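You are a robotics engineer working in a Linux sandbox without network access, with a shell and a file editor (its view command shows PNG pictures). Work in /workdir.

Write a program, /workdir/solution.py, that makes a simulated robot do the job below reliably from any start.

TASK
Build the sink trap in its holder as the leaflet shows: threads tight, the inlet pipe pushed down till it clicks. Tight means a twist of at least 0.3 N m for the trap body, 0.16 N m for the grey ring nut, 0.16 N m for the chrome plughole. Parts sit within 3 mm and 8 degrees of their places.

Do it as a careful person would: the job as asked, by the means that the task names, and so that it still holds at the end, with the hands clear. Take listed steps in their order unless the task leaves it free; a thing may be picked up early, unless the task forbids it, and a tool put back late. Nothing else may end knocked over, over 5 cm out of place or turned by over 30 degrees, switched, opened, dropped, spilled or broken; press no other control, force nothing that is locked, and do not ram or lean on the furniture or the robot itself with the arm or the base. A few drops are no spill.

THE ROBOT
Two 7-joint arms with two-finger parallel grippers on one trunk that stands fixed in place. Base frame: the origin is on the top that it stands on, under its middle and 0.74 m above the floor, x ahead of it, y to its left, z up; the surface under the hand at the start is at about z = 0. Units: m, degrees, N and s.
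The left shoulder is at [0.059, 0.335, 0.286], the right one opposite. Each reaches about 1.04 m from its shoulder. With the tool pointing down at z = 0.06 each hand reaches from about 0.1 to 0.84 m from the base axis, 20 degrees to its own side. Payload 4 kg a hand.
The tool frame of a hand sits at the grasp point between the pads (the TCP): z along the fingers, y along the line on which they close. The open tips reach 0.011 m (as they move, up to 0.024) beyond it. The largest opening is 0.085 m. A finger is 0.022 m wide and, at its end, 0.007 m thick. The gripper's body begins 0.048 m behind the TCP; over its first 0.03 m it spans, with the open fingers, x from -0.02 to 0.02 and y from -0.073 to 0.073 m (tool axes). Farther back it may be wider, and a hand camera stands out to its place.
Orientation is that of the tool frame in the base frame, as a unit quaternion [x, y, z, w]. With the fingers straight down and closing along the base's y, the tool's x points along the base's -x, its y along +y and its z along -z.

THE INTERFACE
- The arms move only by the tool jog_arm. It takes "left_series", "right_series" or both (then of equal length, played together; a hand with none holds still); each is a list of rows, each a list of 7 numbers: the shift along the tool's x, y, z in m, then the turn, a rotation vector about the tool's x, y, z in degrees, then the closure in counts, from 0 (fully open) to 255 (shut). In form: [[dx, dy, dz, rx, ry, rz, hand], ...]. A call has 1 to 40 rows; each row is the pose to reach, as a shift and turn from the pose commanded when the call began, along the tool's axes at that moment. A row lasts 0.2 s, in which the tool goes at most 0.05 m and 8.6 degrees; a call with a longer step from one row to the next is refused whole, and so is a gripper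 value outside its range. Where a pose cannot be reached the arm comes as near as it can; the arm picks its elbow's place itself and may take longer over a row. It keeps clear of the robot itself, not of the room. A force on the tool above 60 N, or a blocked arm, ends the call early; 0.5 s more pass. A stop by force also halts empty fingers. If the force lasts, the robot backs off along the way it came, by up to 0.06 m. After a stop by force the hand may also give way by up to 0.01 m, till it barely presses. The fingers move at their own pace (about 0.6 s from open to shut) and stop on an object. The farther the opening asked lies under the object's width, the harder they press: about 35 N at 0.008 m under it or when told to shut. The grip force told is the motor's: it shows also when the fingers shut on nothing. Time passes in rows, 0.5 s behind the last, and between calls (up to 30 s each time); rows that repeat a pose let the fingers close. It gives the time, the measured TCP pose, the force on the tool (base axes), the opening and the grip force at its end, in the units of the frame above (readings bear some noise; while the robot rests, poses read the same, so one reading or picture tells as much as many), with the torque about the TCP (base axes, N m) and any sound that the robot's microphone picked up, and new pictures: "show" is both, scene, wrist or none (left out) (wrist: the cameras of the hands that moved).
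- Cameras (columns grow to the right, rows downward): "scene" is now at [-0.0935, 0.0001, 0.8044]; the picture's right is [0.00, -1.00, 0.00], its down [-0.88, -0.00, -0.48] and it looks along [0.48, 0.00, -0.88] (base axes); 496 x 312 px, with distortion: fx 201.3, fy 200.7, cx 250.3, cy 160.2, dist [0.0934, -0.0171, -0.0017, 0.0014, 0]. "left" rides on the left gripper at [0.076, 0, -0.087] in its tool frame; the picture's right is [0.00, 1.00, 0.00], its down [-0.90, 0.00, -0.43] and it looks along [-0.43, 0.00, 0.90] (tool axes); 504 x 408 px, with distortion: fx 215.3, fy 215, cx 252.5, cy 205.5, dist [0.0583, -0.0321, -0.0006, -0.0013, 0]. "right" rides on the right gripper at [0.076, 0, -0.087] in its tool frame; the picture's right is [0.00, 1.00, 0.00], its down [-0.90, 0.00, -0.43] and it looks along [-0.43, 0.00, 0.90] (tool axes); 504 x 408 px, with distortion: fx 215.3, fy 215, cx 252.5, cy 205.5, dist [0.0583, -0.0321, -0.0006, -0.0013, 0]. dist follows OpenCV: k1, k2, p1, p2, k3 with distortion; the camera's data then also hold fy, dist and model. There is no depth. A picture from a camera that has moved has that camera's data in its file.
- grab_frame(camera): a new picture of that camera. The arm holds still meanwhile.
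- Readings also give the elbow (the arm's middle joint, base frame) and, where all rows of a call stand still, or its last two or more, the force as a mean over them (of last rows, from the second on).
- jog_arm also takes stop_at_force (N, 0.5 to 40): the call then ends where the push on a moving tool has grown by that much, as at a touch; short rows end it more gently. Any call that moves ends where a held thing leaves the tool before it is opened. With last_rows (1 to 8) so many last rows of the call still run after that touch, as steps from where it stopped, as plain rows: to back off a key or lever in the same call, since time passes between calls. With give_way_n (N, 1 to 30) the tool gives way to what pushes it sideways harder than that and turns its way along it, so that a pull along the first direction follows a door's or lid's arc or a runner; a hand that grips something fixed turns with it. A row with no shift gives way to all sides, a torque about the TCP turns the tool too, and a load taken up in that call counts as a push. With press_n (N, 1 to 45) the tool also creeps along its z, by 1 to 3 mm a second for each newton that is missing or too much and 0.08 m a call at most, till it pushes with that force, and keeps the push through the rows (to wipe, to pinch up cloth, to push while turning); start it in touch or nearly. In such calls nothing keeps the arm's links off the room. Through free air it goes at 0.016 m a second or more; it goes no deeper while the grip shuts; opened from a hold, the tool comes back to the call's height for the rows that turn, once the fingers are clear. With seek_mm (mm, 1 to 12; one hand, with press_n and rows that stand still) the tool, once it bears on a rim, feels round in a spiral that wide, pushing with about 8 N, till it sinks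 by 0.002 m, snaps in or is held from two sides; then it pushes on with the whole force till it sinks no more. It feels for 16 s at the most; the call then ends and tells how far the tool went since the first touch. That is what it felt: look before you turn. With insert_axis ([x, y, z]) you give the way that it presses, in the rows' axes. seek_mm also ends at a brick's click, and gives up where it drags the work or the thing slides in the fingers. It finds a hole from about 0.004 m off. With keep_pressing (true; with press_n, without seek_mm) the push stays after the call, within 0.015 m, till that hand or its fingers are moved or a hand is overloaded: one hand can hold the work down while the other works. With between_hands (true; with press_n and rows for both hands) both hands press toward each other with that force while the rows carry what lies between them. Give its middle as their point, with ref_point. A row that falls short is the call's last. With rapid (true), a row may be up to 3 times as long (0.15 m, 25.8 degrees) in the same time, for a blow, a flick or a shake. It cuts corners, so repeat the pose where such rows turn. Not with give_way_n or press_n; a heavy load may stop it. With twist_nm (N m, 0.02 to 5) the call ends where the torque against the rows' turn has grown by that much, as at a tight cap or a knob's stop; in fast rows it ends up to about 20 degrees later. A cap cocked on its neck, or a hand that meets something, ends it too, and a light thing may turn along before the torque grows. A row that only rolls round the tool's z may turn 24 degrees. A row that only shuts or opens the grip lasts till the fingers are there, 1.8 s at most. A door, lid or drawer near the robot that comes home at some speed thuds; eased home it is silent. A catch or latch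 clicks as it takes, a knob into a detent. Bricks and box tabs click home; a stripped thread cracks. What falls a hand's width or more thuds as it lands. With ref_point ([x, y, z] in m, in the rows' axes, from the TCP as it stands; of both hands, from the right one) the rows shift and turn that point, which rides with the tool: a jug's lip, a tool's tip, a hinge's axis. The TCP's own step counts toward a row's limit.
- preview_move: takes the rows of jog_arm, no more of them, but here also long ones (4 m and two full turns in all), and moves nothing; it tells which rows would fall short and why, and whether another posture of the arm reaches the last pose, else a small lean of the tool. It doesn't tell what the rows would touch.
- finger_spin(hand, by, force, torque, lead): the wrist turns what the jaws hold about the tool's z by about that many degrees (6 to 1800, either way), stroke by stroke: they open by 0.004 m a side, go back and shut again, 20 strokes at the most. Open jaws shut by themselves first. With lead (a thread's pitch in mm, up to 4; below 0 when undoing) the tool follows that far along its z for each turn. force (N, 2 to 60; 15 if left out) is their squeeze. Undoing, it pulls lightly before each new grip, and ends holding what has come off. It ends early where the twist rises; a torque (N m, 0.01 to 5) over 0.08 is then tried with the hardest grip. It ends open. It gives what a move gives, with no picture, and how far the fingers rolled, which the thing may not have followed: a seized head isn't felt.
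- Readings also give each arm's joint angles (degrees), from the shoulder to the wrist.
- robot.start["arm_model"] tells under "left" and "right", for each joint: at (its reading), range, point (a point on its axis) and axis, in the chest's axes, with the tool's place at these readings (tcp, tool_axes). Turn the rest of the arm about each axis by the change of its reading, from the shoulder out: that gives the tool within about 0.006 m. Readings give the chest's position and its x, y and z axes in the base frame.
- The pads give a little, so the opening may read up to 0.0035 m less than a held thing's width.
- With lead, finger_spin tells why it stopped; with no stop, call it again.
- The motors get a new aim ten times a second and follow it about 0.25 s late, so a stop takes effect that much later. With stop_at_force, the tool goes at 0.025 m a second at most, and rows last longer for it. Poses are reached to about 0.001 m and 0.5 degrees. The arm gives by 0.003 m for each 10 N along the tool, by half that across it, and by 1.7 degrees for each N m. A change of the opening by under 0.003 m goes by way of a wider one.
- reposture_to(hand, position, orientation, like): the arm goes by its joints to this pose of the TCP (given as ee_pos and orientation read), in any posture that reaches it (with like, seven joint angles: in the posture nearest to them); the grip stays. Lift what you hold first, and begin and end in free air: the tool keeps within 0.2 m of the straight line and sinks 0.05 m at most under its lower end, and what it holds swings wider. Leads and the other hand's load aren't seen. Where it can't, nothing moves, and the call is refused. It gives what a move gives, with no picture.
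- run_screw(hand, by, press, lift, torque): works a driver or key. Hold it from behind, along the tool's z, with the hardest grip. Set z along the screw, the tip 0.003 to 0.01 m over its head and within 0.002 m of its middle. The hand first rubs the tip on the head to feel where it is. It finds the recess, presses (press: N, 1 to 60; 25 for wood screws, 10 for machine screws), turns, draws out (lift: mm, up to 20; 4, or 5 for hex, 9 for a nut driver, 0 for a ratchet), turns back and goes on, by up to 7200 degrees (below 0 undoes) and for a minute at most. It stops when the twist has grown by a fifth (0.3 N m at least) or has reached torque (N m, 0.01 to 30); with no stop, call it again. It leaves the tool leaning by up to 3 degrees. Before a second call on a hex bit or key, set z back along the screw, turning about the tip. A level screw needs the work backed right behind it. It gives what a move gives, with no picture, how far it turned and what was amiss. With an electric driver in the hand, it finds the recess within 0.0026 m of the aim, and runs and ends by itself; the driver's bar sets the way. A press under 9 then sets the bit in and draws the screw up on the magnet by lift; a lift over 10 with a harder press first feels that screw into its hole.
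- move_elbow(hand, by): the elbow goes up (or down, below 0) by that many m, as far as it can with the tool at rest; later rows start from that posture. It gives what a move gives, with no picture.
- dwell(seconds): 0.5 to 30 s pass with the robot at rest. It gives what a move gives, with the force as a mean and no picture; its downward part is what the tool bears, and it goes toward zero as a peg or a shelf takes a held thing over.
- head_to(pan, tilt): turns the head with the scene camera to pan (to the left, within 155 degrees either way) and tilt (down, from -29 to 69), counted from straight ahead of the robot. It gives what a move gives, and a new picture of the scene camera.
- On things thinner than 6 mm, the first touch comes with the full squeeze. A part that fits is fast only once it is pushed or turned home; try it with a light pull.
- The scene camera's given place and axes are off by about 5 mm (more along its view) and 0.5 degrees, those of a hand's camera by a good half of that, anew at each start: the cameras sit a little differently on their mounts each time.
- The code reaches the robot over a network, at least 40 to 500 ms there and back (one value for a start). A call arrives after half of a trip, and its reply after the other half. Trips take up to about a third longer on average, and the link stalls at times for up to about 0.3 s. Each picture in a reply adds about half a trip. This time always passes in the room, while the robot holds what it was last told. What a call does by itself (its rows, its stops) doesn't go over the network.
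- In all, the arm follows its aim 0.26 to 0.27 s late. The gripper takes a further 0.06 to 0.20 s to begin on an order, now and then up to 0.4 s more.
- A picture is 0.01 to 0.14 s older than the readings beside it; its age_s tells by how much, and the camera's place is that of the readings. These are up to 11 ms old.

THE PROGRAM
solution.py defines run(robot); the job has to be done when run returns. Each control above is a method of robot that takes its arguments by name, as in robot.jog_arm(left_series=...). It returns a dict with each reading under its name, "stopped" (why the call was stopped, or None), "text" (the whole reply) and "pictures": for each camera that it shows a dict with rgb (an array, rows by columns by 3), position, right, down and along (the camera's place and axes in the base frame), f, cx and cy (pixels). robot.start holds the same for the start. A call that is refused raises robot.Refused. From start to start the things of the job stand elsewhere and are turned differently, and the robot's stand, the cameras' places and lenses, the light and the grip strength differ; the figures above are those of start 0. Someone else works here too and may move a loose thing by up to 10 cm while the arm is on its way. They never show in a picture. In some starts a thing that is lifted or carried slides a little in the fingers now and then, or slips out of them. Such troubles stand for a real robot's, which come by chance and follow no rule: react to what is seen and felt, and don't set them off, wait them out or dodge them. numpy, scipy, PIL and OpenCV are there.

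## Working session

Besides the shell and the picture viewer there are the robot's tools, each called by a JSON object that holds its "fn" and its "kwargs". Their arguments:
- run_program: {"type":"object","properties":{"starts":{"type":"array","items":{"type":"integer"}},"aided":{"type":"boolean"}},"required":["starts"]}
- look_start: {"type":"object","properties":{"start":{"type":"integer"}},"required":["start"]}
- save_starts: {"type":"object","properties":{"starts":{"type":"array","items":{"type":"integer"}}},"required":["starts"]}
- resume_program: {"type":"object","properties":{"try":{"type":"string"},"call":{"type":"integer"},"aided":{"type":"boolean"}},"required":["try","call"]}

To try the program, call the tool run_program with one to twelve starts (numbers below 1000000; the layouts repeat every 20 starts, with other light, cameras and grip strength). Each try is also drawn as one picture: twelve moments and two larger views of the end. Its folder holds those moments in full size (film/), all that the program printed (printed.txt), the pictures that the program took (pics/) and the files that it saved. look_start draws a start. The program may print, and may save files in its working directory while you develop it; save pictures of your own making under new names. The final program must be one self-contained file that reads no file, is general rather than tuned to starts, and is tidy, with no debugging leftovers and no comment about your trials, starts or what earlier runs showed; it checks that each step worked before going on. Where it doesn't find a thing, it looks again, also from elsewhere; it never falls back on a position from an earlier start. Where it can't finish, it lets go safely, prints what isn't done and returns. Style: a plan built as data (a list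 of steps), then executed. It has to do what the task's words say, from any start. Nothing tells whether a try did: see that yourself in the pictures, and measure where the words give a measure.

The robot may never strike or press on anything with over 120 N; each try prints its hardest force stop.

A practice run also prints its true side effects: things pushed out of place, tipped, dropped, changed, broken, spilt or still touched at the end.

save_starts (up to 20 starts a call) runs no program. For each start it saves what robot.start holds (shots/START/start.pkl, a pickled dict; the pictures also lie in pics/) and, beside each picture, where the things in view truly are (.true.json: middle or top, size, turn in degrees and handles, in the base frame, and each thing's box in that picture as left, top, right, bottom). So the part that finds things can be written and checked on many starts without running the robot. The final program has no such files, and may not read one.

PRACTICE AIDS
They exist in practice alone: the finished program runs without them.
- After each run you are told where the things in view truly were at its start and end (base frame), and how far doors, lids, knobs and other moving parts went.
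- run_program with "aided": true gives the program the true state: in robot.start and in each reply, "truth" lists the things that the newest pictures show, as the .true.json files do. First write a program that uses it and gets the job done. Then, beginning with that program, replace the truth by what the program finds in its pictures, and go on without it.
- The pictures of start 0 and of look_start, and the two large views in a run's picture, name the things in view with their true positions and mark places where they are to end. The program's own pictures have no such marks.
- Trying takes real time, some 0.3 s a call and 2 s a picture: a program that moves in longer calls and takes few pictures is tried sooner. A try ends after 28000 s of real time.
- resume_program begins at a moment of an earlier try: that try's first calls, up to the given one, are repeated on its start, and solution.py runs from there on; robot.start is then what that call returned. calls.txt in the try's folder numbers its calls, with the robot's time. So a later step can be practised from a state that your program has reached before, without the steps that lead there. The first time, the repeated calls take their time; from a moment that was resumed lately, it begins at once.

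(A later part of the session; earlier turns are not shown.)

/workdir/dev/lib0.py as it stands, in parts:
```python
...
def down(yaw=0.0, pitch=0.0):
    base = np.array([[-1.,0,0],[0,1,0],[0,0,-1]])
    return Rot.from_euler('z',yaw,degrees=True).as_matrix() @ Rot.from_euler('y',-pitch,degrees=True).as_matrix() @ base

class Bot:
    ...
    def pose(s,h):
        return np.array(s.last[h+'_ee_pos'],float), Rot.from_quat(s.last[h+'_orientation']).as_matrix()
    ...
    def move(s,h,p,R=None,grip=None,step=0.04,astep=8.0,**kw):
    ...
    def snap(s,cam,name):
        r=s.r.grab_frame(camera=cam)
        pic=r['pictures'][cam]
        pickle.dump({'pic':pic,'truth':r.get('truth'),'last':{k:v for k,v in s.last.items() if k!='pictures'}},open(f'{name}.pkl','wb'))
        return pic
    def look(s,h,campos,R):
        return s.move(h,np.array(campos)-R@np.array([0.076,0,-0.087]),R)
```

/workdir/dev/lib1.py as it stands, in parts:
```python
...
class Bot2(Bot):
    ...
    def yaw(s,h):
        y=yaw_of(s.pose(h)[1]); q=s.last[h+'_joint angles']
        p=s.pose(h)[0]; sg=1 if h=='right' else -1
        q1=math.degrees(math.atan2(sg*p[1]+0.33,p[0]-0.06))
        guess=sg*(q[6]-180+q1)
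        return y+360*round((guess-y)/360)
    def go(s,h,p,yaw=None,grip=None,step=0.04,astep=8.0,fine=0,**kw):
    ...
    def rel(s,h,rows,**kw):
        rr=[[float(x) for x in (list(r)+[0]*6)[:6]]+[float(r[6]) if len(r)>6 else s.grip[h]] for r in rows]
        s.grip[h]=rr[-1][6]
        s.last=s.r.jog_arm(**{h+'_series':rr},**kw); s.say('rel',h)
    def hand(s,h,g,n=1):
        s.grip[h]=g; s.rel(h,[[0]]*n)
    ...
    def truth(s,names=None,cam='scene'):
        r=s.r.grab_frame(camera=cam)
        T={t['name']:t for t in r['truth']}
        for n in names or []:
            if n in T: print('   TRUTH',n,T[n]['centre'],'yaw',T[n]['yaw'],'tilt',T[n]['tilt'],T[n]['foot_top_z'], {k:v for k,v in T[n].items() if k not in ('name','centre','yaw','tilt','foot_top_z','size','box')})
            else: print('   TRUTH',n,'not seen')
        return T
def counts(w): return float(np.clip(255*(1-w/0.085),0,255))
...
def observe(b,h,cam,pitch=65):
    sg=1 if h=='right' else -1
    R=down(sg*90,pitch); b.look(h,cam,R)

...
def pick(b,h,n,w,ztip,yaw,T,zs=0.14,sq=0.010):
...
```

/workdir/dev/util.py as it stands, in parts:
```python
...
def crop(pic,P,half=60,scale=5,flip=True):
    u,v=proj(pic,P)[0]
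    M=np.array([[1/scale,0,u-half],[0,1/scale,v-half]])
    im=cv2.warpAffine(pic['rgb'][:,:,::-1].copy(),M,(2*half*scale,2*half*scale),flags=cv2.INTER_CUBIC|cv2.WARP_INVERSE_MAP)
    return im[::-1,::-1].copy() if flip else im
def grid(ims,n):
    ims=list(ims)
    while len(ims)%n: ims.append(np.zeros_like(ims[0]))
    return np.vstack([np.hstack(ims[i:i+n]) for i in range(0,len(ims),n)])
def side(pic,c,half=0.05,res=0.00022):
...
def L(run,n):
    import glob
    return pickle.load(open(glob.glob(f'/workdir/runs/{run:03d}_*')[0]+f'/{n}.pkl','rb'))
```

{"fn": "run_program", "kwargs": {"starts": [0], "aided": true}}

```text
start 0: the program ran to its end; ended at 166 s after 81 calls; force stops 0; side effects: none; picture: runs/013_start0/film.png
truly, at the start (base frame, m): trap bottom middle [0.401, 0.115, 0.026], turned -4.0 degrees; black sealing ring middle [0.26, 0.038, 0.012], turned -116.0 degrees; red seal middle [0.243, 0.147, 0.006], turned -42.0 degrees; blue stopper middle [0.349, -0.192, 0.014], turned 151.0 degrees; trap body middle [0.488, 0.224, 0.036], turned -7.0 degrees; grey ring nut middle [0.272, -0.132, 0.009], turned -175.0 degrees; inlet pipe middle [0.179, -0.251, 0.036], turned 103.0 degrees; chrome plughole middle [0.268, -0.226, 0.014], turned -169.0 degrees; trap leaflet middle [0.593, -0.127, 0.133], turned -93.0 degrees; red scrap tray middle [0.298, 0.36, 0.009], turned -90.0 degrees; seal rest middle [0.26, 0.038, 0.005], turned -116.0 degrees; cross handle middle [0.368, 0.54, 0.142], turned -90.0 degrees; brass tap head middle [0.368, 0.54, 0.111], turned -90.0 degrees; tap leaflet middle [0.631, 0.52, 0.133], turned -90.0 degrees
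truly, at the end (base frame, m): trap bottom middle [0.405, -0.093, 0.038], turned 19.0 degrees; black sealing ring middle [0.42, -0.094, 0.035], turned -116.0 degrees; red seal middle [0.352, -0.03, 0.023], turned -144.0 degrees; blue stopper middle [0.349, -0.192, 0.014], turned 151.0 degrees; trap body middle [0.457, -0.11, 0.027], turned -95.0 degrees; grey ring nut middle [0.272, -0.132, 0.009], turned -175.0 degrees; inlet pipe middle [0.179, -0.251, 0.036], turned 103.0 degrees; chrome plughole middle [0.268, -0.226, 0.014], turned -169.0 degrees; seal rest middle [0.26, 0.038, 0.005], turned -116.0 degrees; trap leaflet middle [0.593, -0.127, 0.133], turned -93.0 degrees; red scrap tray middle [0.298, 0.36, 0.009], turned -90.0 degrees
 35, -20, 95, 15, 52, 28]
      stopped in row 1 (left hand): the force on the tool changed by as much as was asked; the commanded pose now lies on the row's line, as far along as the tool got
rel l t70.2 p[0.3673, -0.0302, 0.1328] yaw89.9 tilt[0.  0.2] F[-0.3, -1.3, 5.2] T[0.07, 0.08, 0.03] g0.054/34.3 J[36, 35, -20, 95, 14, 53, 28]
   TRUTH trap body [0.367, -0.044, 0.091] yaw -90.0 tilt 0 [0.055, 0.127] {}
rel l t73.9 p[0.3672, -0.0299, 0.1324] yaw30.3 tilt[0.1 0. ] F[-1.4, -1.1, 6.0] T[0.07, 0.09, 0.01] g0.054/34.7 J[27, 38, -36, 95, 27, 55, 77]
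   TRUTH trap body [0.356, -0.037, 0.091] yaw -150.0 tilt 0 [0.055, 0.127] {}
finger_spin l t136.9 p[0.3683, -0.0293, 0.1302] yaw-80.0 tilt[ 0.2 -0.1] F[-0.3, -0.3, 0.0] T[0.01, -0.03, 0.0] g0.0682/0.1 J[14, 50, -64, 95, 49, 67, 170]
      fingers rolled: 830.0 / strokes: 6
   TRUTH trap body [0.365, -0.016, 0.086] yaw 102.0 tilt 0 [0.05, 0.122] {}
   TRUTH trap bottom [0.368, -0.03, 0.032] yaw 27.0 tilt 0 [0.006, 0.058] {}
go l t142.9 p[0.3671, -0.03, 0.1966] yaw82.5 tilt[-0.  -0.2] F[0.1, 0.3, -1.7] T[-0.01, -0.02, -0.02] g0.0466/16.6 J[32, 31, -26, 90, 15, 62, 35]
go l t144.0 p[0.3671, -0.0295, 0.2006] yaw89.7 tilt[-0.  -0.2] F[-0.7, 0.5, -1.3] T[0.02, -0.01, 0.04] g0.0466/16.6 J[33, 30, -25, 90, 14, 63, 29]
move r t145.8 p[0.3669, -0.0779, 0.1919] yaw-269.3 tilt[-0.1 51.8] F[0.6, 0.4, -0.3] T[0.0, 0.01, -0.03] g0.0854/0.2 J[-8, 35, -4, 132, -78, 64, -14]
   TRUTH red seal [0.243, 0.147, 0.006] yaw -42.0 tilt 0 [0.0, 0.011] {}
picked red seal 0.0403 31.5 0.0291
go l t157.2 p[0.3677, -0.029, 0.1716] yaw89.7 tilt[ 0.2 -0. ] F[0.3, -0.7, 0.1] T[-0.03, -0.02, 0.0] g0.0403/31.5 J[32, 32, -26, 92, 16, 59, 27]
go l t158.2 p[0.3674, -0.03, 0.1551] yaw90.2 tilt[0.2 0. ] F[-0.1, -0.3, -0.1] T[0.01, 0.02, 0.01] g0.0403/31.3 J[33, 34, -26, 94, 17, 56, 26]
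   TRUTH red seal [0.367, -0.03, 0.133] yaw -41.0 tilt 2 [0.127, 0.14] {}
rel l t161.1 p[0.3671, -0.0299, 0.137] yaw90.3 tilt[ 0.1 -0.1] F[0.7, 0.9, -1.0] T[0.0, 0.03, 0.01] g0.0403/32.1 J[33, 35, -25, 95, 18, 53, 25]
   TRUTH red seal [0.367, -0.03, 0.115] yaw -41.0 tilt 2 [0.108, 0.121] {}
rel l t163.4 p[0.3672, -0.0299, 0.1371] yaw90.2 tilt[ 0.1 -0.2] F[0.8, 0.6, -0.2] T[-0.01, -0.01, -0.01] g0.0553/0.1 J[33, 35, -25, 95, 18, 53, 25]
      heard: thud
go l t164.6 p[0.3663, -0.0306, 0.1999] yaw90.2 tilt[-0.2  0.2] F[0.8, 0.0, 0.0] T[0.02, 0.0, 0.02] g0.0553/0.1 J[32, 31, -27, 90, 15, 64, 27]
   TRUTH red seal [0.352, -0.03, 0.023] yaw -144.0 tilt 137 [0.0, 0.046] {}
```

```bash
cd /workdir; grep -A14 "picked trap body" runs/013_start0/printed.txt | cut -c1-200; tail -1 runs/013_start0/calls.txt; python3 - <<'E'
import sys; sys.path.insert(0,'/workdir/dev')
from util import *
cv2.imwrite('/workdir/pics/t.png',grid([side(L(13,n)['pic'],[0.367,-0.03,0.11],half=0.05,res=0.00025) for n in ['t3','s0','s1','s2']]+[crop(L(13,n)['pic'],[0.367,-0.03,0.12],50,4) for n in ['t3w','s0w','s2w']],4))
E
```

```text
picked trap body 0.054 34.8 0.0776
go l t66.2 p[0.3674, -0.0301, 0.1606] yaw90.3 tilt[0.2 0. ] F[0.2, 0.6, -0.8] T[0.0, -0.01, 0.01] g0.054/34.7 J[36, 32, -21, 93, 14, 56, 28]
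go l t67.2 p[0.3672, -0.0287, 0.1406] yaw89.9 tilt[0.  0.2] F[0.5, -0.2, -2.1] T[-0.02, -0.04, -0.04] g0.054/34.8 J[36, 34, -20, 95, 14, 54, 28]
rel l t68.8 p[0.3671, -0.0303, 0.1329] yaw89.9 tilt[0.1 0.1] F[-0.1, -0.4, -0.7] T[-0.07, 0.0, -0.01] g0.054/34.5 J[36, 35, -20, 95, 15, 52, 28]
      stopped in row 1 (left hand): the force on the tool changed by as much as was asked; the commanded pose now lies on the row's line, as far along as the tool got
rel l t70.2 p[0.3673, -0.0302, 0.1328] yaw89.9 tilt[0.  0.2] F[-0.3, -1.3, 5.2] T[0.07, 0.08, 0.03] g0.054/34.3 J[36, 35, -20, 95, 14, 53, 28]
   TRUTH trap body [0.367, -0.044, 0.091] yaw -90.0 tilt 0 [0.055, 0.127] {}
rel l t73.9 p[0.3672, -0.0299, 0.1324] yaw30.3 tilt[0.1 0. ] F[-1.4, -1.1, 6.0] T[0.07, 0.09, 0.01] g0.054/34.7 J[27, 38, -36, 95, 27, 55, 77]
   TRUTH trap body [0.356, -0.037, 0.091] yaw -150.0 tilt 0 [0.055, 0.127] {}
finger_spin l t136.9 p[0.3683, -0.0293, 0.1302] yaw-80.0 tilt[ 0.2 -0.1] F[-0.3, -0.3, 0.0] T[0.01, -0.03, 0.0] g0.0682/0.1 J[14, 50, -64, 95, 49, 67, 170]
      fingers rolled: 830.0 / strokes: 6
   TRUTH trap body [0.365, -0.016, 0.086] yaw 102.0 tilt 0 [0.05, 0.122] {}
   TRUTH trap bottom [0.368, -0.03, 0.032] yaw 27.0 tilt 0 [0.006, 0.058] {}
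go l t142.9 p[0.3671, -0.03, 0.1966] yaw82.5 tilt[-0.  -0.2] F[0.1, 0.3, -1.7] T[-0.01, -0.02, -0.02] g0.0466/16.6 J[32, 31, -26, 90, 15, 62, 35]
go l t144.0 p[0.3671, -0.0295, 0.2006] yaw89.7 tilt[-0.  -0.2] F[-0.7, 0.5, -1.3] T[0.02, -0.01, 0.04] g0.0466/16.6 J[33, 30, -25, 90, 14, 63, 29]
81 165.8 s grab_frame
```

View /workdir/pics/t.png

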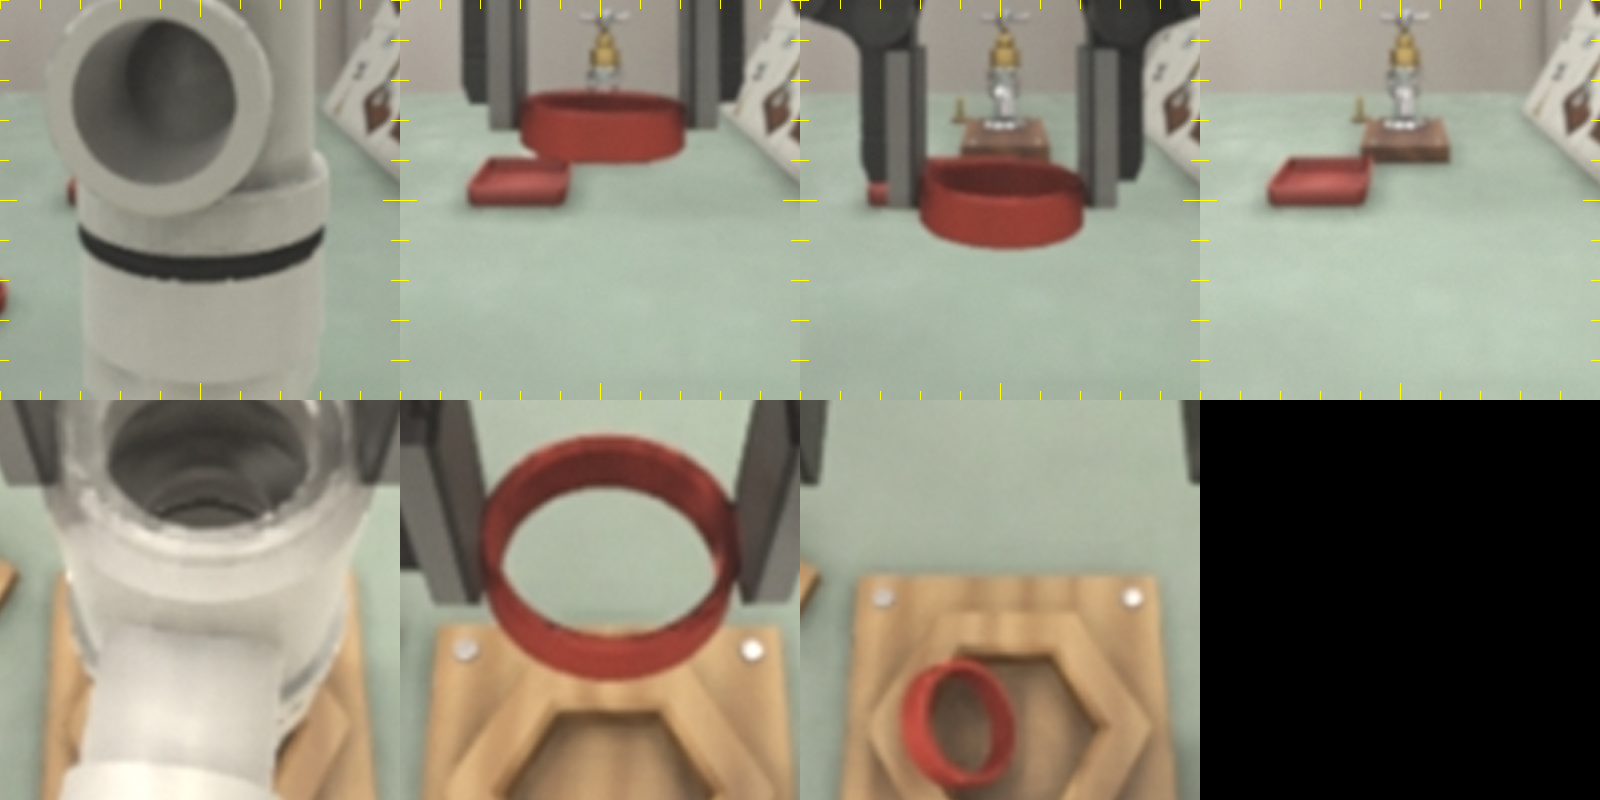

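```bash
cd /workdir; grep -n "70.2 s" runs/013_start0/calls.txt; cat >> dev/lib1.py <<'E'
def screw(b,h,n,w,yaw0,span,thr,maxs=9,press=5):
    qq=b.quiet; b.quiet=True; tot=0
    for k in range(maxs):
        y0=b.yaw(h); z0=b.pose(h)[0][2]
        sp=y0-(yaw0-span); m=max(1,int(round(sp/12)))
        b.rel(h,[[0,0,0,0,0,sp*i/m] for i in range(1,m+1)],press_n=press,twist_nm=thr)
        tot+=y0-b.yaw(h); L=b.last
        print('stroke',k,'t',L['time'],'tot %.0f'%tot,'p',L[h+'_ee_pos'],'dz %.4f'%(b.pose(h)[0][2]-z0),L[h+'_contact_force'],L[h+'_torque'],L[h+'_finger_gap'])
        b.truth([n],h)
        if L['stopped']: break
        z=b.pose(h)[0][2]
        b.hand(h,counts(w+0.012),1)
        b.go(h,[*H,z],yaw0)
        b.hand(h,counts(w-0.010),2)
    b.quiet=qq
def curve(b,h,n,d=3):
    qq=b.quiet; b.quiet=True
    for k in range(n):
        b.rel(h,[[0,0,0,0,0,d]]*4)
        print(round(b.yaw(h),1),b.last[h+'_torque'][2],end=' | ')
    print(); b.quiet=qq
E
cat > dev/e9.py <<'E'
def run(robot):
    b=Bot2(robot,robot.start); h='left'
    T=b.truth([],'scene'); T.update(b.truth([],'right'))
    T['red seal']={'name':'red seal','centre':[0.243,0.147,0.006],'foot_top_z':[0,0.011]}
    b.grip[h]=counts(0.042)
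    screw(b,h,'trap body',0.054,210,180,0.65)
    curve(b,h,3,1)
    b.hand(h,counts(0.07),2)
    b.truth(['trap body','trap bottom'],h)
    b.go(h,[*H,0.2]); b.go(h,[*H,0.2],90); b.snap(h,'t3w')
    b.look('right',[0.367,-0.20,0.15],down(90,65)); b.snap('right','t3')
    dz=pick(b,h,'red seal',0.040,0.006,90,T,zs=0.17)
    b.go(h,[*H,0.17],90)
    b.go(h,[*H,dz+0.126],90); b.snap('right','s0'); b.snap(h,'s0w'); b.truth(['red seal'],h)
    b.rel(h,[[0,0,0.018]],stop_at_force=4); b.snap('right','s1'); b.truth(['red seal'],h)
    b.hand(h,counts(0.055),2)
    b.go(h,[*H,0.2],90); b.snap(h,'s2w'); b.snap('right','s2'); b.truth(['red seal'],h)
E
cat dev/lib0.py dev/kin.py dev/lib1.py dev/e9.py > solution.py
```

```text
51:51 70.2 s jog_arm
```

{"fn": "resume_program", "kwargs": {"try": "runs/013_start0", "call": 51, "aided": true}}

```text
start 0: the program ran to its end; ended at 198 s after 69 calls; force stops 0; side effects: none; picture: runs/014_start0/film.png
truly, at the start (base frame, m): trap bottom middle [0.401, 0.115, 0.026], turned -4.0 degrees; black sealing ring middle [0.26, 0.038, 0.012], turned -116.0 degrees; red seal middle [0.243, 0.147, 0.006], turned -42.0 degrees; blue stopper middle [0.349, -0.192, 0.014], turned 151.0 degrees; trap body middle [0.488, 0.224, 0.036], turned -7.0 degrees; grey ring nut middle [0.272, -0.132, 0.009], turned -175.0 degrees; inlet pipe middle [0.179, -0.251, 0.036], turned 103.0 degrees; chrome plughole middle [0.268, -0.226, 0.014], turned -169.0 degrees; trap leaflet middle [0.593, -0.127, 0.133], turned -93.0 degrees; red scrap tray middle [0.298, 0.36, 0.009], turned -90.0 degrees; seal rest middle [0.26, 0.038, 0.005], turned -116.0 degrees; cross handle middle [0.368, 0.54, 0.142], turned -90.0 degrees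; brass tap head middle [0.368, 0.54, 0.111], turned -90.0 degrees; tap leaflet middle [0.631, 0.52, 0.133], turned -90.0 degrees
truly, at the end (base frame, m): trap bottom middle [0.368, -0.03, 0.032], turned 27.0 degrees; black sealing ring middle [0.368, -0.029, 0.046], turned -180.0 degrees; red seal middle [0.368, -0.03, 0.122], turned -40.0 degrees; blue stopper middle [0.349, -0.192, 0.014], turned 151.0 degrees; trap body middle [0.367, -0.044, 0.085], turned -92.0 degrees; grey ring nut middle [0.272, -0.132, 0.009], turned -175.0 degrees; inlet pipe middle [0.179, -0.251, 0.036], turned 103.0 degrees; chrome plughole middle [0.268, -0.226, 0.014], turned -169.0 degrees; seal rest middle [0.26, 0.038, 0.005], turned -116.0 degrees; trap leaflet middle [0.593, -0.127, 0.133], turned -93.0 degrees; red scrap tray middle [0.298, 0.36, 0.009], turned -90.0 degrees
, 0.085] yaw 32.0 tilt 0 [0.049, 0.121] {}
rel l t166.3 p[0.3677, -0.0295, 0.1281] yaw75.0 tilt[ 0.2 -0. ] F[0.0, -0.1, 0.8] T[0.04, 0.02, 0.02] g0.0533/29.7 J[32, 36, -27, 96, 20, 53, 38]
      stopped in row 12 (left hand): the torque grew by the amount asked; the commanded pose is now the measured one
stroke 6 t 166.3 tot 1094 p [0.3677, -0.0295, 0.1281] dz -0.0015 [0.0, -0.1, 0.8] [0.04, 0.02, 0.02] 0.0533
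   TRUTH trap body [0.367, -0.044, 0.085] yaw -92.0 tilt 0 [0.048, 0.121] {}
74.1 0.02 | 73.7 0.41 | 73.5 0.84 | 
rel l t172.9 p[0.368, -0.0294, 0.1281] yaw72.0 tilt[ 0.1 -0.2] F[-1.0, 0.0, -0.3] T[0.03, 0.01, -0.02] g0.0705/0.0 J[31, 37, -28, 96, 21, 53, 41]
   TRUTH trap body [0.367, -0.044, 0.085] yaw -93.0 tilt 0 [0.049, 0.121] {}
   TRUTH trap bottom [0.368, -0.03, 0.032] yaw 27.0 tilt 0 [0.006, 0.058] {}
go l t174.6 p[0.3671, -0.0297, 0.2003] yaw72.0 tilt[ 0.1 -0.1] F[-0.1, 0.2, -0.7] T[-0.01, 0.0, 0.0] g0.0705/0.0 J[30, 31, -31, 90, 17, 64, 44]
go l t176.0 p[0.3669, -0.0302, 0.2001] yaw90.1 tilt[-0.2  0.5] F[-0.1, 0.3, 0.7] T[0.02, -0.02, -0.01] g0.0705/0.1 J[33, 31, -26, 89, 15, 64, 28]
move r t177.7 p[0.366, -0.0888, 0.184] yaw-270.2 tilt[-0.4 52. ] F[-0.2, 0.8, -0.3] T[0.0, 0.03, -0.01] g0.0854/0.1 J[-10, 37, -3, 132, -77, 65, -12]
   TRUTH red seal [0.243, 0.147, 0.006] yaw -42.0 tilt 0 [0.0, 0.011] {}
picked red seal 0.0404 30.8 0.0287
go l t189.0 p[0.3672, -0.0299, 0.1699] yaw89.8 tilt[0. 0.] F[-0.2, 0.3, 0.0] T[0.01, -0.01, 0.02] g0.0404/31.1 J[31, 33, -28, 92, 18, 59, 25]
go l t190.1 p[0.3668, -0.0297, 0.1548] yaw90.5 tilt[ 0. -0.] F[1.2, 0.1, 0.9] T[-0.01, -0.01, -0.03] g0.0404/30.8 J[32, 34, -28, 94, 18, 57, 24]
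   TRUTH red seal [0.367, -0.029, 0.133] yaw -41.0 tilt 2 [0.127, 0.14] {}
rel l t193.1 p[0.3675, -0.0298, 0.1446] yaw90.3 tilt[ 0.1 -0.1] F[-0.2, -0.5, 0.2] T[-0.02, -0.02, 0.01] g0.0404/30.9 J[32, 35, -27, 94, 19, 55, 24]
      stopped in row 1 (left hand): the force on the tool changed by as much as was asked; the commanded pose now lies on the row's line, as far along as the tool got
   TRUTH red seal [0.367, -0.029, 0.123] yaw -41.0 tilt 2 [0.116, 0.129] {}
rel l t195.4 p[0.3672, -0.0296, 0.1443] yaw90.5 tilt[ 0.1 -0.1] F[-0.5, 0.1, -0.6] T[0.02, -0.02, -0.02] g0.0553/0.0 J[32, 35, -27, 95, 19, 55, 24]
go l t196.7 p[0.3672, -0.0293, 0.1988] yaw90.0 tilt[ 0.  -0.2] F[-0.3, -0.3, -0.3] T[0.03, -0.05, 0.02] g0.0553/0.1 J[31, 31, -29, 90, 16, 63, 26]
   TRUTH red seal [0.368, -0.03, 0.122] yaw -40.0 tilt 0 [0.117, 0.128] {}
```

```bash
cd /workdir; head -22 runs/014_start0/printed.txt | cut -c1-200; tail -1 runs/014_start0/calls.txt; python3 - <<'E'
import sys; sys.path.insert(0,'/workdir/dev')
from util import *
cv2.imwrite('/workdir/pics/t.png',grid([side(L(14,n)['pic'],[0.367,-0.03,0.11],half=0.05,res=0.00025) for n in ['t3','s0','s1','s2']]+[crop(L(14,n)['pic'],[0.367,-0.03,0.12],66,3)[:400,:400] if 0 else cv2.resize(crop(L(14,n)['pic'],[0.367,-0.03,0.12],66,3),(400,400)) for n in ['t3w','s0w','s2w']],4))
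E
```

```text
stroke 0 t 72.3 tot 60 p [0.3672, -0.03, 0.1317] dz -0.0003 [-1.4, 0.3, 4.7] [0.05, 0.05, 0.02] 0.0539
   TRUTH trap body [0.356, -0.037, 0.091] yaw -150.0 tilt 0 [0.055, 0.127] {}
stroke 1 t 88.3 tot 240 p [0.3677, -0.0302, 0.1312] dz -0.0012 [1.6, 1.0, 3.1] [-0.04, -0.09, 0.03] 0.0538
   TRUTH trap body [0.38, -0.023, 0.09] yaw 30.0 tilt 0 [0.054, 0.126] {}
stroke 2 t 103.7 tot 420 p [0.3681, -0.03, 0.131] dz -0.0008 [-0.3, -0.1, 3.8] [0.01, 0.02, 0.02] 0.0539
   TRUTH trap body [0.356, -0.037, 0.089] yaw -150.0 tilt 0 [0.052, 0.125] {}
stroke 3 t 119.4 tot 600 p [0.3682, -0.0303, 0.1317] dz -0.0011 [1.9, -0.5, 5.6] [-0.07, -0.12, 0.11] 0.054
   TRUTH trap body [0.38, -0.023, 0.088] yaw 30.0 tilt 1 [0.051, 0.125] {}
stroke 4 t 135.3 tot 780 p [0.3683, -0.0299, 0.1304] dz -0.0008 [1.2, 1.2, 4.5] [0.03, -0.07, 0.03] 0.0539
   TRUTH trap body [0.355, -0.038, 0.086] yaw -149.0 tilt 1 [0.05, 0.123] {}
stroke 5 t 150.8 tot 959 p [0.3679, -0.0298, 0.1298] dz -0.0012 [0.4, 1.3, 4.6] [0.0, 0.01, 0.07] 0.0539
   TRUTH trap body [0.38, -0.022, 0.085] yaw 32.0 tilt 0 [0.049, 0.121] {}
rel l t166.3 p[0.3677, -0.0295, 0.1281] yaw75.0 tilt[ 0.2 -0. ] F[0.0, -0.1, 0.8] T[0.04, 0.02, 0.02] g0.0533/29.7 J[32, 36, -27, 96, 20, 53, 38]
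      stopped in row 12 (left hand): the torque grew by the amount asked; the commanded pose is now the measured one
stroke 6 t 166.3 tot 1094 p [0.3677, -0.0295, 0.1281] dz -0.0015 [0.0, -0.1, 0.8] [0.04, 0.02, 0.02] 0.0533
   TRUTH trap body [0.367, -0.044, 0.085] yaw -92.0 tilt 0 [0.048, 0.121] {}
74.1 0.02 | 73.7 0.41 | 73.5 0.84 | 
rel l t172.9 p[0.368, -0.0294, 0.1281] yaw72.0 tilt[ 0.1 -0.2] F[-1.0, 0.0, -0.3] T[0.03, 0.01, -0.02] g0.0705/0.0 J[31, 37, -28, 96, 21, 53, 41]
   TRUTH trap body [0.367, -0.044, 0.085] yaw -93.0 tilt 0 [0.049, 0.121] {}
   TRUTH trap bottom [0.368, -0.03, 0.032] yaw 27.0 tilt 0 [0.006, 0.058] {}
go l t174.6 p[0.3671, -0.0297, 0.2003] yaw72.0 tilt[ 0.1 -0.1] F[-0.1, 0.2, -0.7] T[-0.01, 0.0, 0.0] g0.0705/0.0 J[30, 31, -31, 90, 17, 64, 44]
go l t176.0 p[0.3669, -0.0302, 0.2001] yaw90.1 tilt[-0.2  0.5] F[-0.1, 0.3, 0.7] T[0.02, -0.02, -0.01] g0.0705/0.1 J[33, 31, -26, 89, 15, 64, 28]
120 197.9 s grab_frame
```

View /workdir/pics/t.png

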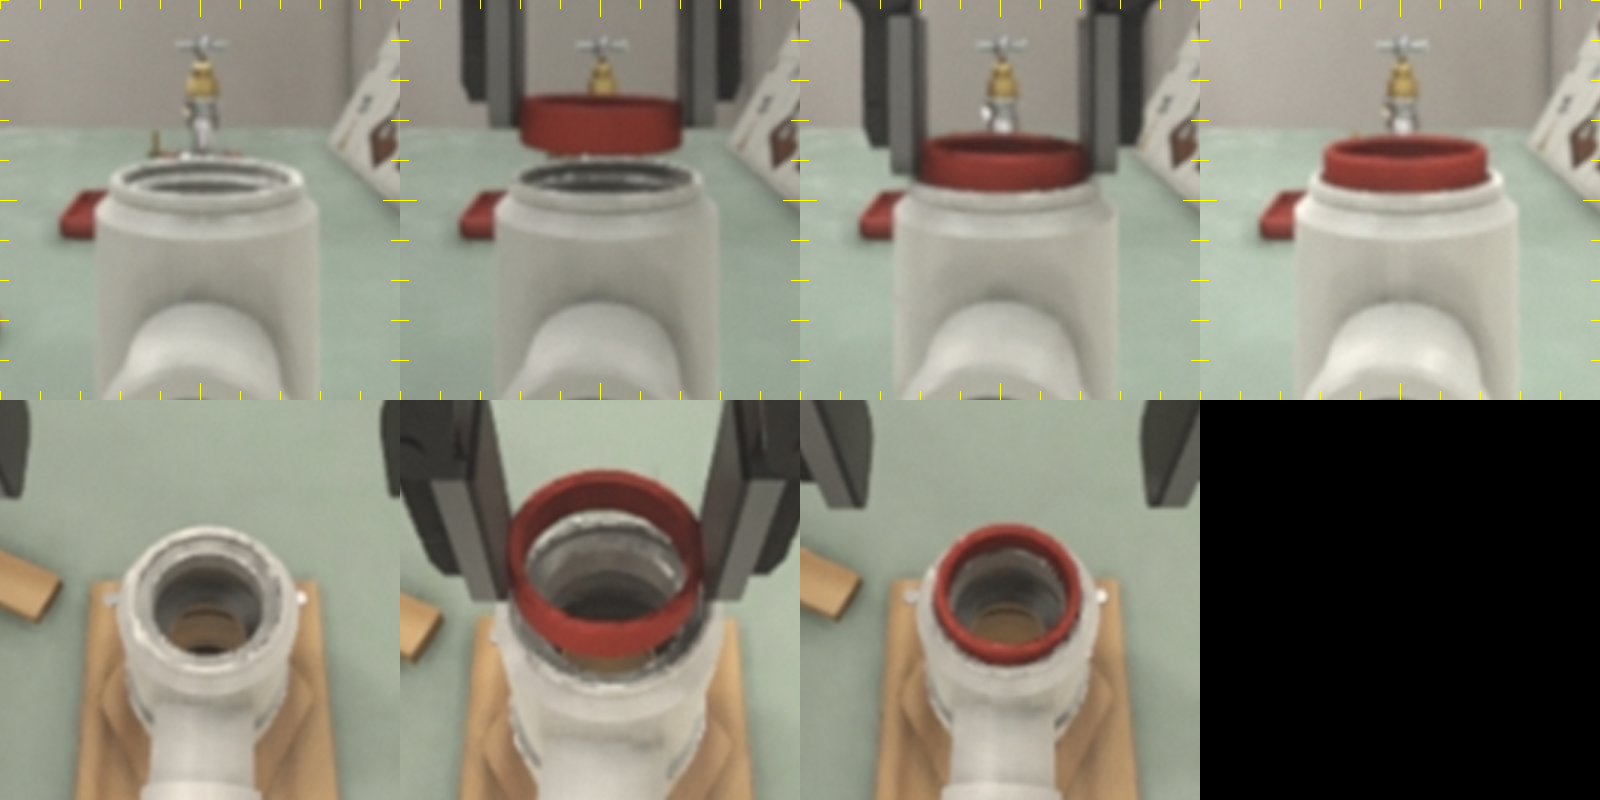

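```bash
cd /workdir
cat > dev/e10.py <<'E'
def run(robot):
    b=Bot2(robot,robot.start); h='right'; b.quiet=True
    T={'grey ring nut':{'name':'grey ring nut','centre':[0.272,-0.132,0.009],'foot_top_z':[0,0.018]}}
    b.grip['left']=0
    b.go('left',[0.36,0.3,0.3],270)
    b.move('right',[0.365,-0.2,0.28],down(90,65))
    b.move('right',[0.365,-0.25,0.28],down(90,0))
    b.go('right',[0.36,-0.2,0.25],-90)
    b.move('left',[0.365,0.14,0.28],down(-90,65))
    observe(b,'left',[0.367,0.15,0.155])
    dz=pick(b,h,'grey ring nut',0.057,0.003,-90,T,zs=0.17)
    b.quiet=False
    b.go(h,[*H,0.17],-40)
    b.go(h,[*H,dz+0.132],-40); b.snap('left','n0'); b.snap(h,'n0w'); b.truth(['grey ring nut'],h)
    b.rel(h,[[0,0,0.03]],stop_at_force=4); b.snap('left','n1'); b.truth(['grey ring nut'],h)
    b.rel(h,[[0]]*3,press_n=5); b.truth(['grey ring nut'],h)
    screw(b,h,'grey ring nut',0.057,-40,180,0.2)
    curve(b,h,12,3); b.truth(['grey ring nut','trap body','red seal'],h)
    b.hand(h,counts(0.075),2)
    b.go(h,[*H,0.22]); b.snap('left','n2'); b.snap(h,'n2w')
E
cat dev/lib0.py dev/kin.py dev/lib1.py dev/e10.py > solution.py
```

```text
(no output)
```

{"fn": "resume_program", "kwargs": {"try": "runs/014_start0", "call": 120, "aided": true}}

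```text
start 0: the program ran to its end; ended at 341 s after 73 calls; force stops 0; side effects: none; picture: runs/015_start0/film.png
truly, at the start (base frame, m): trap bottom middle [0.401, 0.115, 0.026], turned -4.0 degrees; black sealing ring middle [0.26, 0.038, 0.012], turned -116.0 degrees; red seal middle [0.243, 0.147, 0.006], turned -42.0 degrees; blue stopper middle [0.349, -0.192, 0.014], turned 151.0 degrees; trap body middle [0.488, 0.224, 0.036], turned -7.0 degrees; grey ring nut middle [0.272, -0.132, 0.009], turned -175.0 degrees; inlet pipe middle [0.179, -0.251, 0.036], turned 103.0 degrees; chrome plughole middle [0.268, -0.226, 0.014], turned -169.0 degrees; trap leaflet middle [0.593, -0.127, 0.133], turned -93.0 degrees; red scrap tray middle [0.298, 0.36, 0.009], turned -90.0 degrees; seal rest middle [0.26, 0.038, 0.005], turned -116.0 degrees; cross handle middle [0.368, 0.54, 0.142], turned -90.0 degrees; brass tap head middle [0.368, 0.54, 0.111], turned -90.0 degrees; tap leaflet middle [0.631, 0.52, 0.133], turned -90.0 degrees
truly, at the end (base frame, m): trap bottom middle [0.368, -0.03, 0.032], turned 27.0 degrees; black sealing ring middle [0.368, -0.03, 0.046], turned 180.0 degrees; red seal middle [0.368, -0.03, 0.122], turned -47.0 degrees; blue stopper middle [0.349, -0.192, 0.014], turned 151.0 degrees; trap body middle [0.367, -0.044, 0.085], turned -93.0 degrees; grey ring nut middle [0.368, -0.03, 0.123], turned -126.0 degrees; inlet pipe middle [0.179, -0.251, 0.036], turned 103.0 degrees; chrome plughole middle [0.268, -0.226, 0.014], turned -169.0 degrees; seal rest middle [0.26, 0.038, 0.005], turned -116.0 degrees; trap leaflet middle [0.593, -0.127, 0.133], turned -93.0 degrees; red scrap tray middle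 [0.298, 0.36, 0.009], turned -90.0 degrees
as much as was asked; the commanded pose now lies on the row's line, as far along as the tool got
   TRUTH grey ring nut [0.367, -0.029, 0.129] yaw -124.0 tilt 0 [0.119, 0.138] {}
rel r t233.0 p[0.3675, -0.0291, 0.1418] yaw-39.9 tilt[0.5 0.3] F[-0.1, -0.6, 3.7] T[0.04, 0.02, 0.0] g0.0568/30.6 J[19, 33, -37, 103, 24, 52, 73]
   TRUTH grey ring nut [0.367, -0.029, 0.128] yaw -124.0 tilt 0 [0.119, 0.138] {}
stroke 0 t 238.9 tot 180 p [0.3673, -0.0302, 0.1411] dz -0.0007 [0.2, -0.9, 5.3] [-0.25, 0.03, 0.0] 0.0568
   TRUTH grey ring nut [0.367, -0.03, 0.128] yaw 56.0 tilt 1 [0.118, 0.137] {}
stroke 1 t 254.5 tot 360 p [0.3681, -0.0291, 0.1409] dz -0.0008 [-0.5, -1.5, 7.4] [-0.01, 0.03, 0.0] 0.0568
   TRUTH grey ring nut [0.368, -0.029, 0.127] yaw -124.0 tilt 0 [0.117, 0.136] {}
stroke 2 t 270.1 tot 540 p [0.368, -0.0298, 0.1405] dz -0.0008 [0.3, -1.2, 4.9] [-0.09, -0.02, 0.04] 0.0571
   TRUTH grey ring nut [0.367, -0.029, 0.126] yaw 56.0 tilt 0 [0.117, 0.135] {}
stroke 3 t 285.8 tot 720 p [0.3683, -0.0304, 0.1392] dz -0.0009 [0.1, -2.0, 6.3] [-0.15, 0.07, 0.05] 0.0569
   TRUTH grey ring nut [0.368, -0.03, 0.125] yaw -124.0 tilt 0 [0.116, 0.134] {}
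stroke 4 t 301.2 tot 900 p [0.3681, -0.0302, 0.1389] dz -0.0009 [0.2, -1.4, 6.0] [-0.11, 0.05, 0.0] 0.0566
   TRUTH grey ring nut [0.368, -0.03, 0.124] yaw 56.0 tilt 0 [0.115, 0.133] {}
rel r t316.5 p[0.3682, -0.0303, 0.1384] yaw-211.9 tilt[0.  0.1] F[-0.5, 0.1, 0.5] T[0.01, 0.02, -0.08] g0.0565/30.9 J[49, 28, 7, 105, -5, 48, -72]
      stopped in row 15 (right hand): the torque grew by the amount asked; the commanded pose is now the measured one
stroke 5 t 316.5 tot 1072 p [0.3682, -0.0303, 0.1384] dz -0.0006 [-0.5, 0.1, 0.5] [0.01, 0.02, -0.08] 0.0565
   TRUTH grey ring nut [0.367, -0.03, 0.123] yaw -115.0 tilt 1 [0.114, 0.133] {}
-214.6 0.02 | -217.7 0.0 | -220.2 0.32 | -222.8 0.32 | -225.8 0.42 | -228.0 0.98 | -230.9 0.99 | -233.9 0.9 | -237.1 0.84 | -240.3 0.71 | -243.6 0.59 | -246.7 0.41 | 
   TRUTH grey ring nut [0.368, -0.03, 0.123] yaw -126.0 tilt 0 [0.114, 0.132] {}
   TRUTH trap body [0.367, -0.044, 0.085] yaw -93.0 tilt 0 [0.048, 0.121] {}
   TRUTH red seal [0.368, -0.03, 0.122] yaw -47.0 tilt 0 [0.117, 0.128] {}
rel r t338.4 p[0.368, -0.0298, 0.1384] yaw-247.7 tilt[0.  0.3] F[-0.1, -0.2, 0.4] T[-0.03, 0.01, 0.01] g0.0758/0.0 J[56, 28, 17, 105, -11, 48, -102]
go r t339.9 p[0.3664, -0.0294, 0.2196] yaw-247.7 tilt[ 0.2 -0.1] F[-0.6, -0.2, -0.2] T[0.02, 0.04, 0.01] g0.0758/0.0 J[58, 21, 18, 98, -7, 62, -105]
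```

```bash
cd /workdir; head -14 runs/015_start0/printed.txt | cut -c1-200; tail -1 runs/015_start0/calls.txt
```

```text
   TRUTH grey ring nut [0.272, -0.132, 0.009] yaw -175.0 tilt 0 [0.0, 0.018] {}
picked grey ring nut 0.0568 29.7 0.0229
go r t226.6 p[0.3668, -0.0285, 0.169] yaw-39.8 tilt[-0.3  0.1] F[0.3, 0.5, -0.7] T[-0.02, -0.05, -0.03] g0.0568/29.7 J[18, 31, -39, 101, 22, 57, 75]
go r t227.6 p[0.3665, -0.029, 0.156] yaw-40.0 tilt[0.3 0.2] F[-0.3, 0.7, -0.7] T[0.02, 0.0, 0.01] g0.0568/30.5 J[19, 31, -38, 102, 23, 54, 74]
   TRUTH grey ring nut [0.366, -0.029, 0.142] yaw -124.0 tilt 0 [0.133, 0.152] {}
rel r t230.7 p[0.3675, -0.0291, 0.1419] yaw-40.0 tilt[0.4 0.2] F[0.3, -0.3, 1.1] T[0.02, -0.02, 0.03] g0.0568/29.6 J[19, 33, -37, 103, 24, 52, 73]
      stopped in row 1 (right hand): the force on the tool changed by as much as was asked; the commanded pose now lies on the row's line, as far along as the tool got
   TRUTH grey ring nut [0.367, -0.029, 0.129] yaw -124.0 tilt 0 [0.119, 0.138] {}
rel r t233.0 p[0.3675, -0.0291, 0.1418] yaw-39.9 tilt[0.5 0.3] F[-0.1, -0.6, 3.7] T[0.04, 0.02, 0.0] g0.0568/30.6 J[19, 33, -37, 103, 24, 52, 73]
   TRUTH grey ring nut [0.367, -0.029, 0.128] yaw -124.0 tilt 0 [0.119, 0.138] {}
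stroke 0 t 238.9 tot 180 p [0.3673, -0.0302, 0.1411] dz -0.0007 [0.2, -0.9, 5.3] [-0.25, 0.03, 0.0] 0.0568
   TRUTH grey ring nut [0.367, -0.03, 0.128] yaw 56.0 tilt 1 [0.118, 0.137] {}
stroke 1 t 254.5 tot 360 p [0.3681, -0.0291, 0.1409] dz -0.0008 [-0.5, -1.5, 7.4] [-0.01, 0.03, 0.0] 0.0568
   TRUTH grey ring nut [0.368, -0.029, 0.127] yaw -124.0 tilt 0 [0.117, 0.136] {}
193 340.6 s grab_frame
```

```bash
cd /workdir
cat > dev/e11.py <<'E'
def run(robot):
    b=Bot2(robot,robot.start); h='left'; b.quiet=True
    n='inlet pipe'
    T={n:{'name':n,'centre':[0.179,-0.251,0.036],'foot_top_z':[0,0.072]}}
    b.go('right',[0.42,-0.36,0.3],-200)
    b.move('left',[0.365,0.14,0.28],down(-90,65))
    b.move('left',[0.365,0.14,0.28],down(-90,0))
    b.go('left',[0.24,0.05,0.24],180)
    b.go('left',[0.2,-0.15,0.2],150)
    b.quiet=False
    dz=pick(b,h,n,0.049,0.058,150,T,zs=0.2)
    b.go(h,[0.23,-0.1,0.24],120)
    b.go(h,[*H,0.24],90)
    b.go('right',[0.36,-0.32,0.3],-270)
    b.move('right',[0.365,-0.2,0.28],down(90,65))
    b.look('right',[0.367,-0.21,0.17],down(90,65))
    b.go(h,[*H,dz+0.137],90); b.snap('right','p0'); b.snap(h,'p0w'); b.truth([n],h)
    b.rel(h,[[0,0,0.05]],stop_at_force=4); b.snap('right','p1'); b.truth([n],h)
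    b.quiet=True
    for k in range(24):
        b.rel(h,[[0,0,0.002]]*4); print(b.last[h+'_ee_pos'],b.last[h+'_contact_force'],end=' ');b.truth([n],h)
        if b.last[h+'_contact_force'][2]>40: break
    b.snap('right','p2')
E
cat dev/lib0.py dev/kin.py dev/lib1.py dev/e11.py > solution.py
```

```text
(no output)
```

{"fn": "resume_program", "kwargs": {"try": "runs/015_start0", "call": 193, "aided": true}}

```text
start 0: the program ran to its end; ended at 408 s after 52 calls; force stops 0; side effects: trap pipe is still touched; picture: runs/016_start0/film.png
truly, at the start (base frame, m): trap bottom middle [0.401, 0.115, 0.026], turned -4.0 degrees; black sealing ring middle [0.26, 0.038, 0.012], turned -116.0 degrees; red seal middle [0.243, 0.147, 0.006], turned -42.0 degrees; blue stopper middle [0.349, -0.192, 0.014], turned 151.0 degrees; trap body middle [0.488, 0.224, 0.036], turned -7.0 degrees; grey ring nut middle [0.272, -0.132, 0.009], turned -175.0 degrees; inlet pipe middle [0.179, -0.251, 0.036], turned 103.0 degrees; chrome plughole middle [0.268, -0.226, 0.014], turned -169.0 degrees; trap leaflet middle [0.593, -0.127, 0.133], turned -93.0 degrees; red scrap tray middle [0.298, 0.36, 0.009], turned -90.0 degrees; seal rest middle [0.26, 0.038, 0.005], turned -116.0 degrees; cross handle middle [0.368, 0.54, 0.142], turned -90.0 degrees; brass tap head middle [0.368, 0.54, 0.111], turned -90.0 degrees; tap leaflet middle [0.631, 0.52, 0.133], turned -90.0 degrees
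truly, at the end (base frame, m): trap bottom middle [0.368, -0.03, 0.032], turned 28.0 degrees; blue stopper middle [0.349, -0.192, 0.014], turned 151.0 degrees; trap body middle [0.368, -0.046, 0.084], turned -91.0 degrees; grey ring nut middle [0.369, -0.032, 0.123], turned -123.0 degrees; inlet pipe middle [0.369, -0.032, 0.123], turned 42.0 degrees; chrome plughole middle [0.268, -0.226, 0.014], turned -169.0 degrees; seal rest middle [0.26, 0.038, 0.005], turned -116.0 degrees; trap leaflet middle [0.593, -0.127, 0.133], turned -93.0 degrees; red scrap tray middle [0.298, 0.36, 0.009], turned -90.0 degrees
-0.02, -0.01] g0.0853/0.1 J[20, 0, 18, 108, 0, 72, -92]
move r t369.9 p[0.3651, -0.1997, 0.2805] yaw-269.8 tilt[-0.2 51.9] F[0.6, 0.3, 0.5] T[0.0, 0.0, -0.01] g0.0853/0.1 J[-6, 24, 27, 124, -58, 92, -24]
move r t372.3 p[0.3677, -0.0982, 0.2035] yaw-270.2 tilt[ 0. 52.] F[-0.6, 1.0, -0.8] T[0.02, 0.0, -0.01] g0.0853/0.1 J[5, 34, 19, 132, -76, 79, -13]
go l t373.3 p[0.3678, -0.0306, 0.2172] yaw89.7 tilt[-0.3  0.3] F[-0.1, 0.1, -0.8] T[0.03, -0.03, 0.02] g0.0487/30.1 J[29, 31, -33, 87, 18, 67, 26]
   TRUTH inlet pipe [0.368, -0.031, 0.173] yaw 42.0 tilt 1 [0.137, 0.21] {}
rel l t377.5 p[0.3677, -0.0305, 0.1681] yaw89.7 tilt[-0.3  0.3] F[1.5, -0.4, -0.1] T[0.03, -0.02, 0.0] g0.0487/30.3 J[30, 34, -31, 92, 20, 60, 24]
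   TRUTH inlet pipe [0.367, -0.031, 0.124] yaw 42.0 tilt 1 [0.088, 0.16] {}
[0.368, -0.0305, 0.1676] [1.0, 0.9, 3.3]    TRUTH inlet pipe [0.368, -0.031, 0.124] yaw 42.0 tilt 1 [0.087, 0.16] {}
      heard: snap
[0.3685, -0.0306, 0.1668] [0.1, 2.5, 5.0]    TRUTH inlet pipe [0.368, -0.031, 0.123] yaw 42.0 tilt 1 [0.086, 0.159] {}
[0.3684, -0.0306, 0.1668] [0.4, 2.6, 6.4]    TRUTH inlet pipe [0.368, -0.031, 0.123] yaw 42.0 tilt 1 [0.086, 0.159] {}
[0.3684, -0.0308, 0.1668] [-0.7, 2.2, 11.6]    TRUTH inlet pipe [0.368, -0.031, 0.123] yaw 42.0 tilt 1 [0.086, 0.159] {}
[0.3685, -0.0306, 0.1667] [-0.2, 2.6, 15.0]    TRUTH inlet pipe [0.368, -0.031, 0.123] yaw 42.0 tilt 1 [0.086, 0.159] {}
[0.3687, -0.0316, 0.1668] [-1.3, 3.2, 17.8]    TRUTH inlet pipe [0.369, -0.032, 0.123] yaw 42.0 tilt 1 [0.086, 0.159] {}
[0.3692, -0.0321, 0.1664] [-2.0, 3.4, 21.2]    TRUTH inlet pipe [0.369, -0.032, 0.123] yaw 42.0 tilt 1 [0.086, 0.159] {}
[0.369, -0.0317, 0.1645] [-1.9, 2.7, 22.4]    TRUTH inlet pipe [0.369, -0.032, 0.123] yaw 42.0 tilt 1 [0.086, 0.159] {}
[0.3689, -0.0317, 0.1638] [-2.3, 3.9, 24.3]    TRUTH inlet pipe [0.369, -0.031, 0.123] yaw 42.0 tilt 1 [0.086, 0.159] {}
[0.3689, -0.0317, 0.1636] [-2.2, 3.7, 27.8]    TRUTH inlet pipe [0.369, -0.031, 0.123] yaw 42.0 tilt 1 [0.086, 0.159] {}
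[0.3691, -0.0319, 0.1634] [-2.8, 5.1, 31.0]    TRUTH inlet pipe [0.369, -0.032, 0.123] yaw 42.0 tilt 1 [0.086, 0.159] {}
[0.3691, -0.0323, 0.1633] [-3.9, 5.4, 34.2]    TRUTH inlet pipe [0.369, -0.032, 0.123] yaw 42.0 tilt 1 [0.086, 0.159] {}
[0.3691, -0.032, 0.1625] [-4.7, 5.2, 36.7]    TRUTH inlet pipe [0.369, -0.032, 0.123] yaw 42.0 tilt 1 [0.086, 0.159] {}
[0.3692, -0.0324, 0.1625] [-3.9, 6.5, 40.3]    TRUTH inlet pipe [0.369, -0.032, 0.123] yaw 42.0 tilt 1 [0.086, 0.159] {}
```

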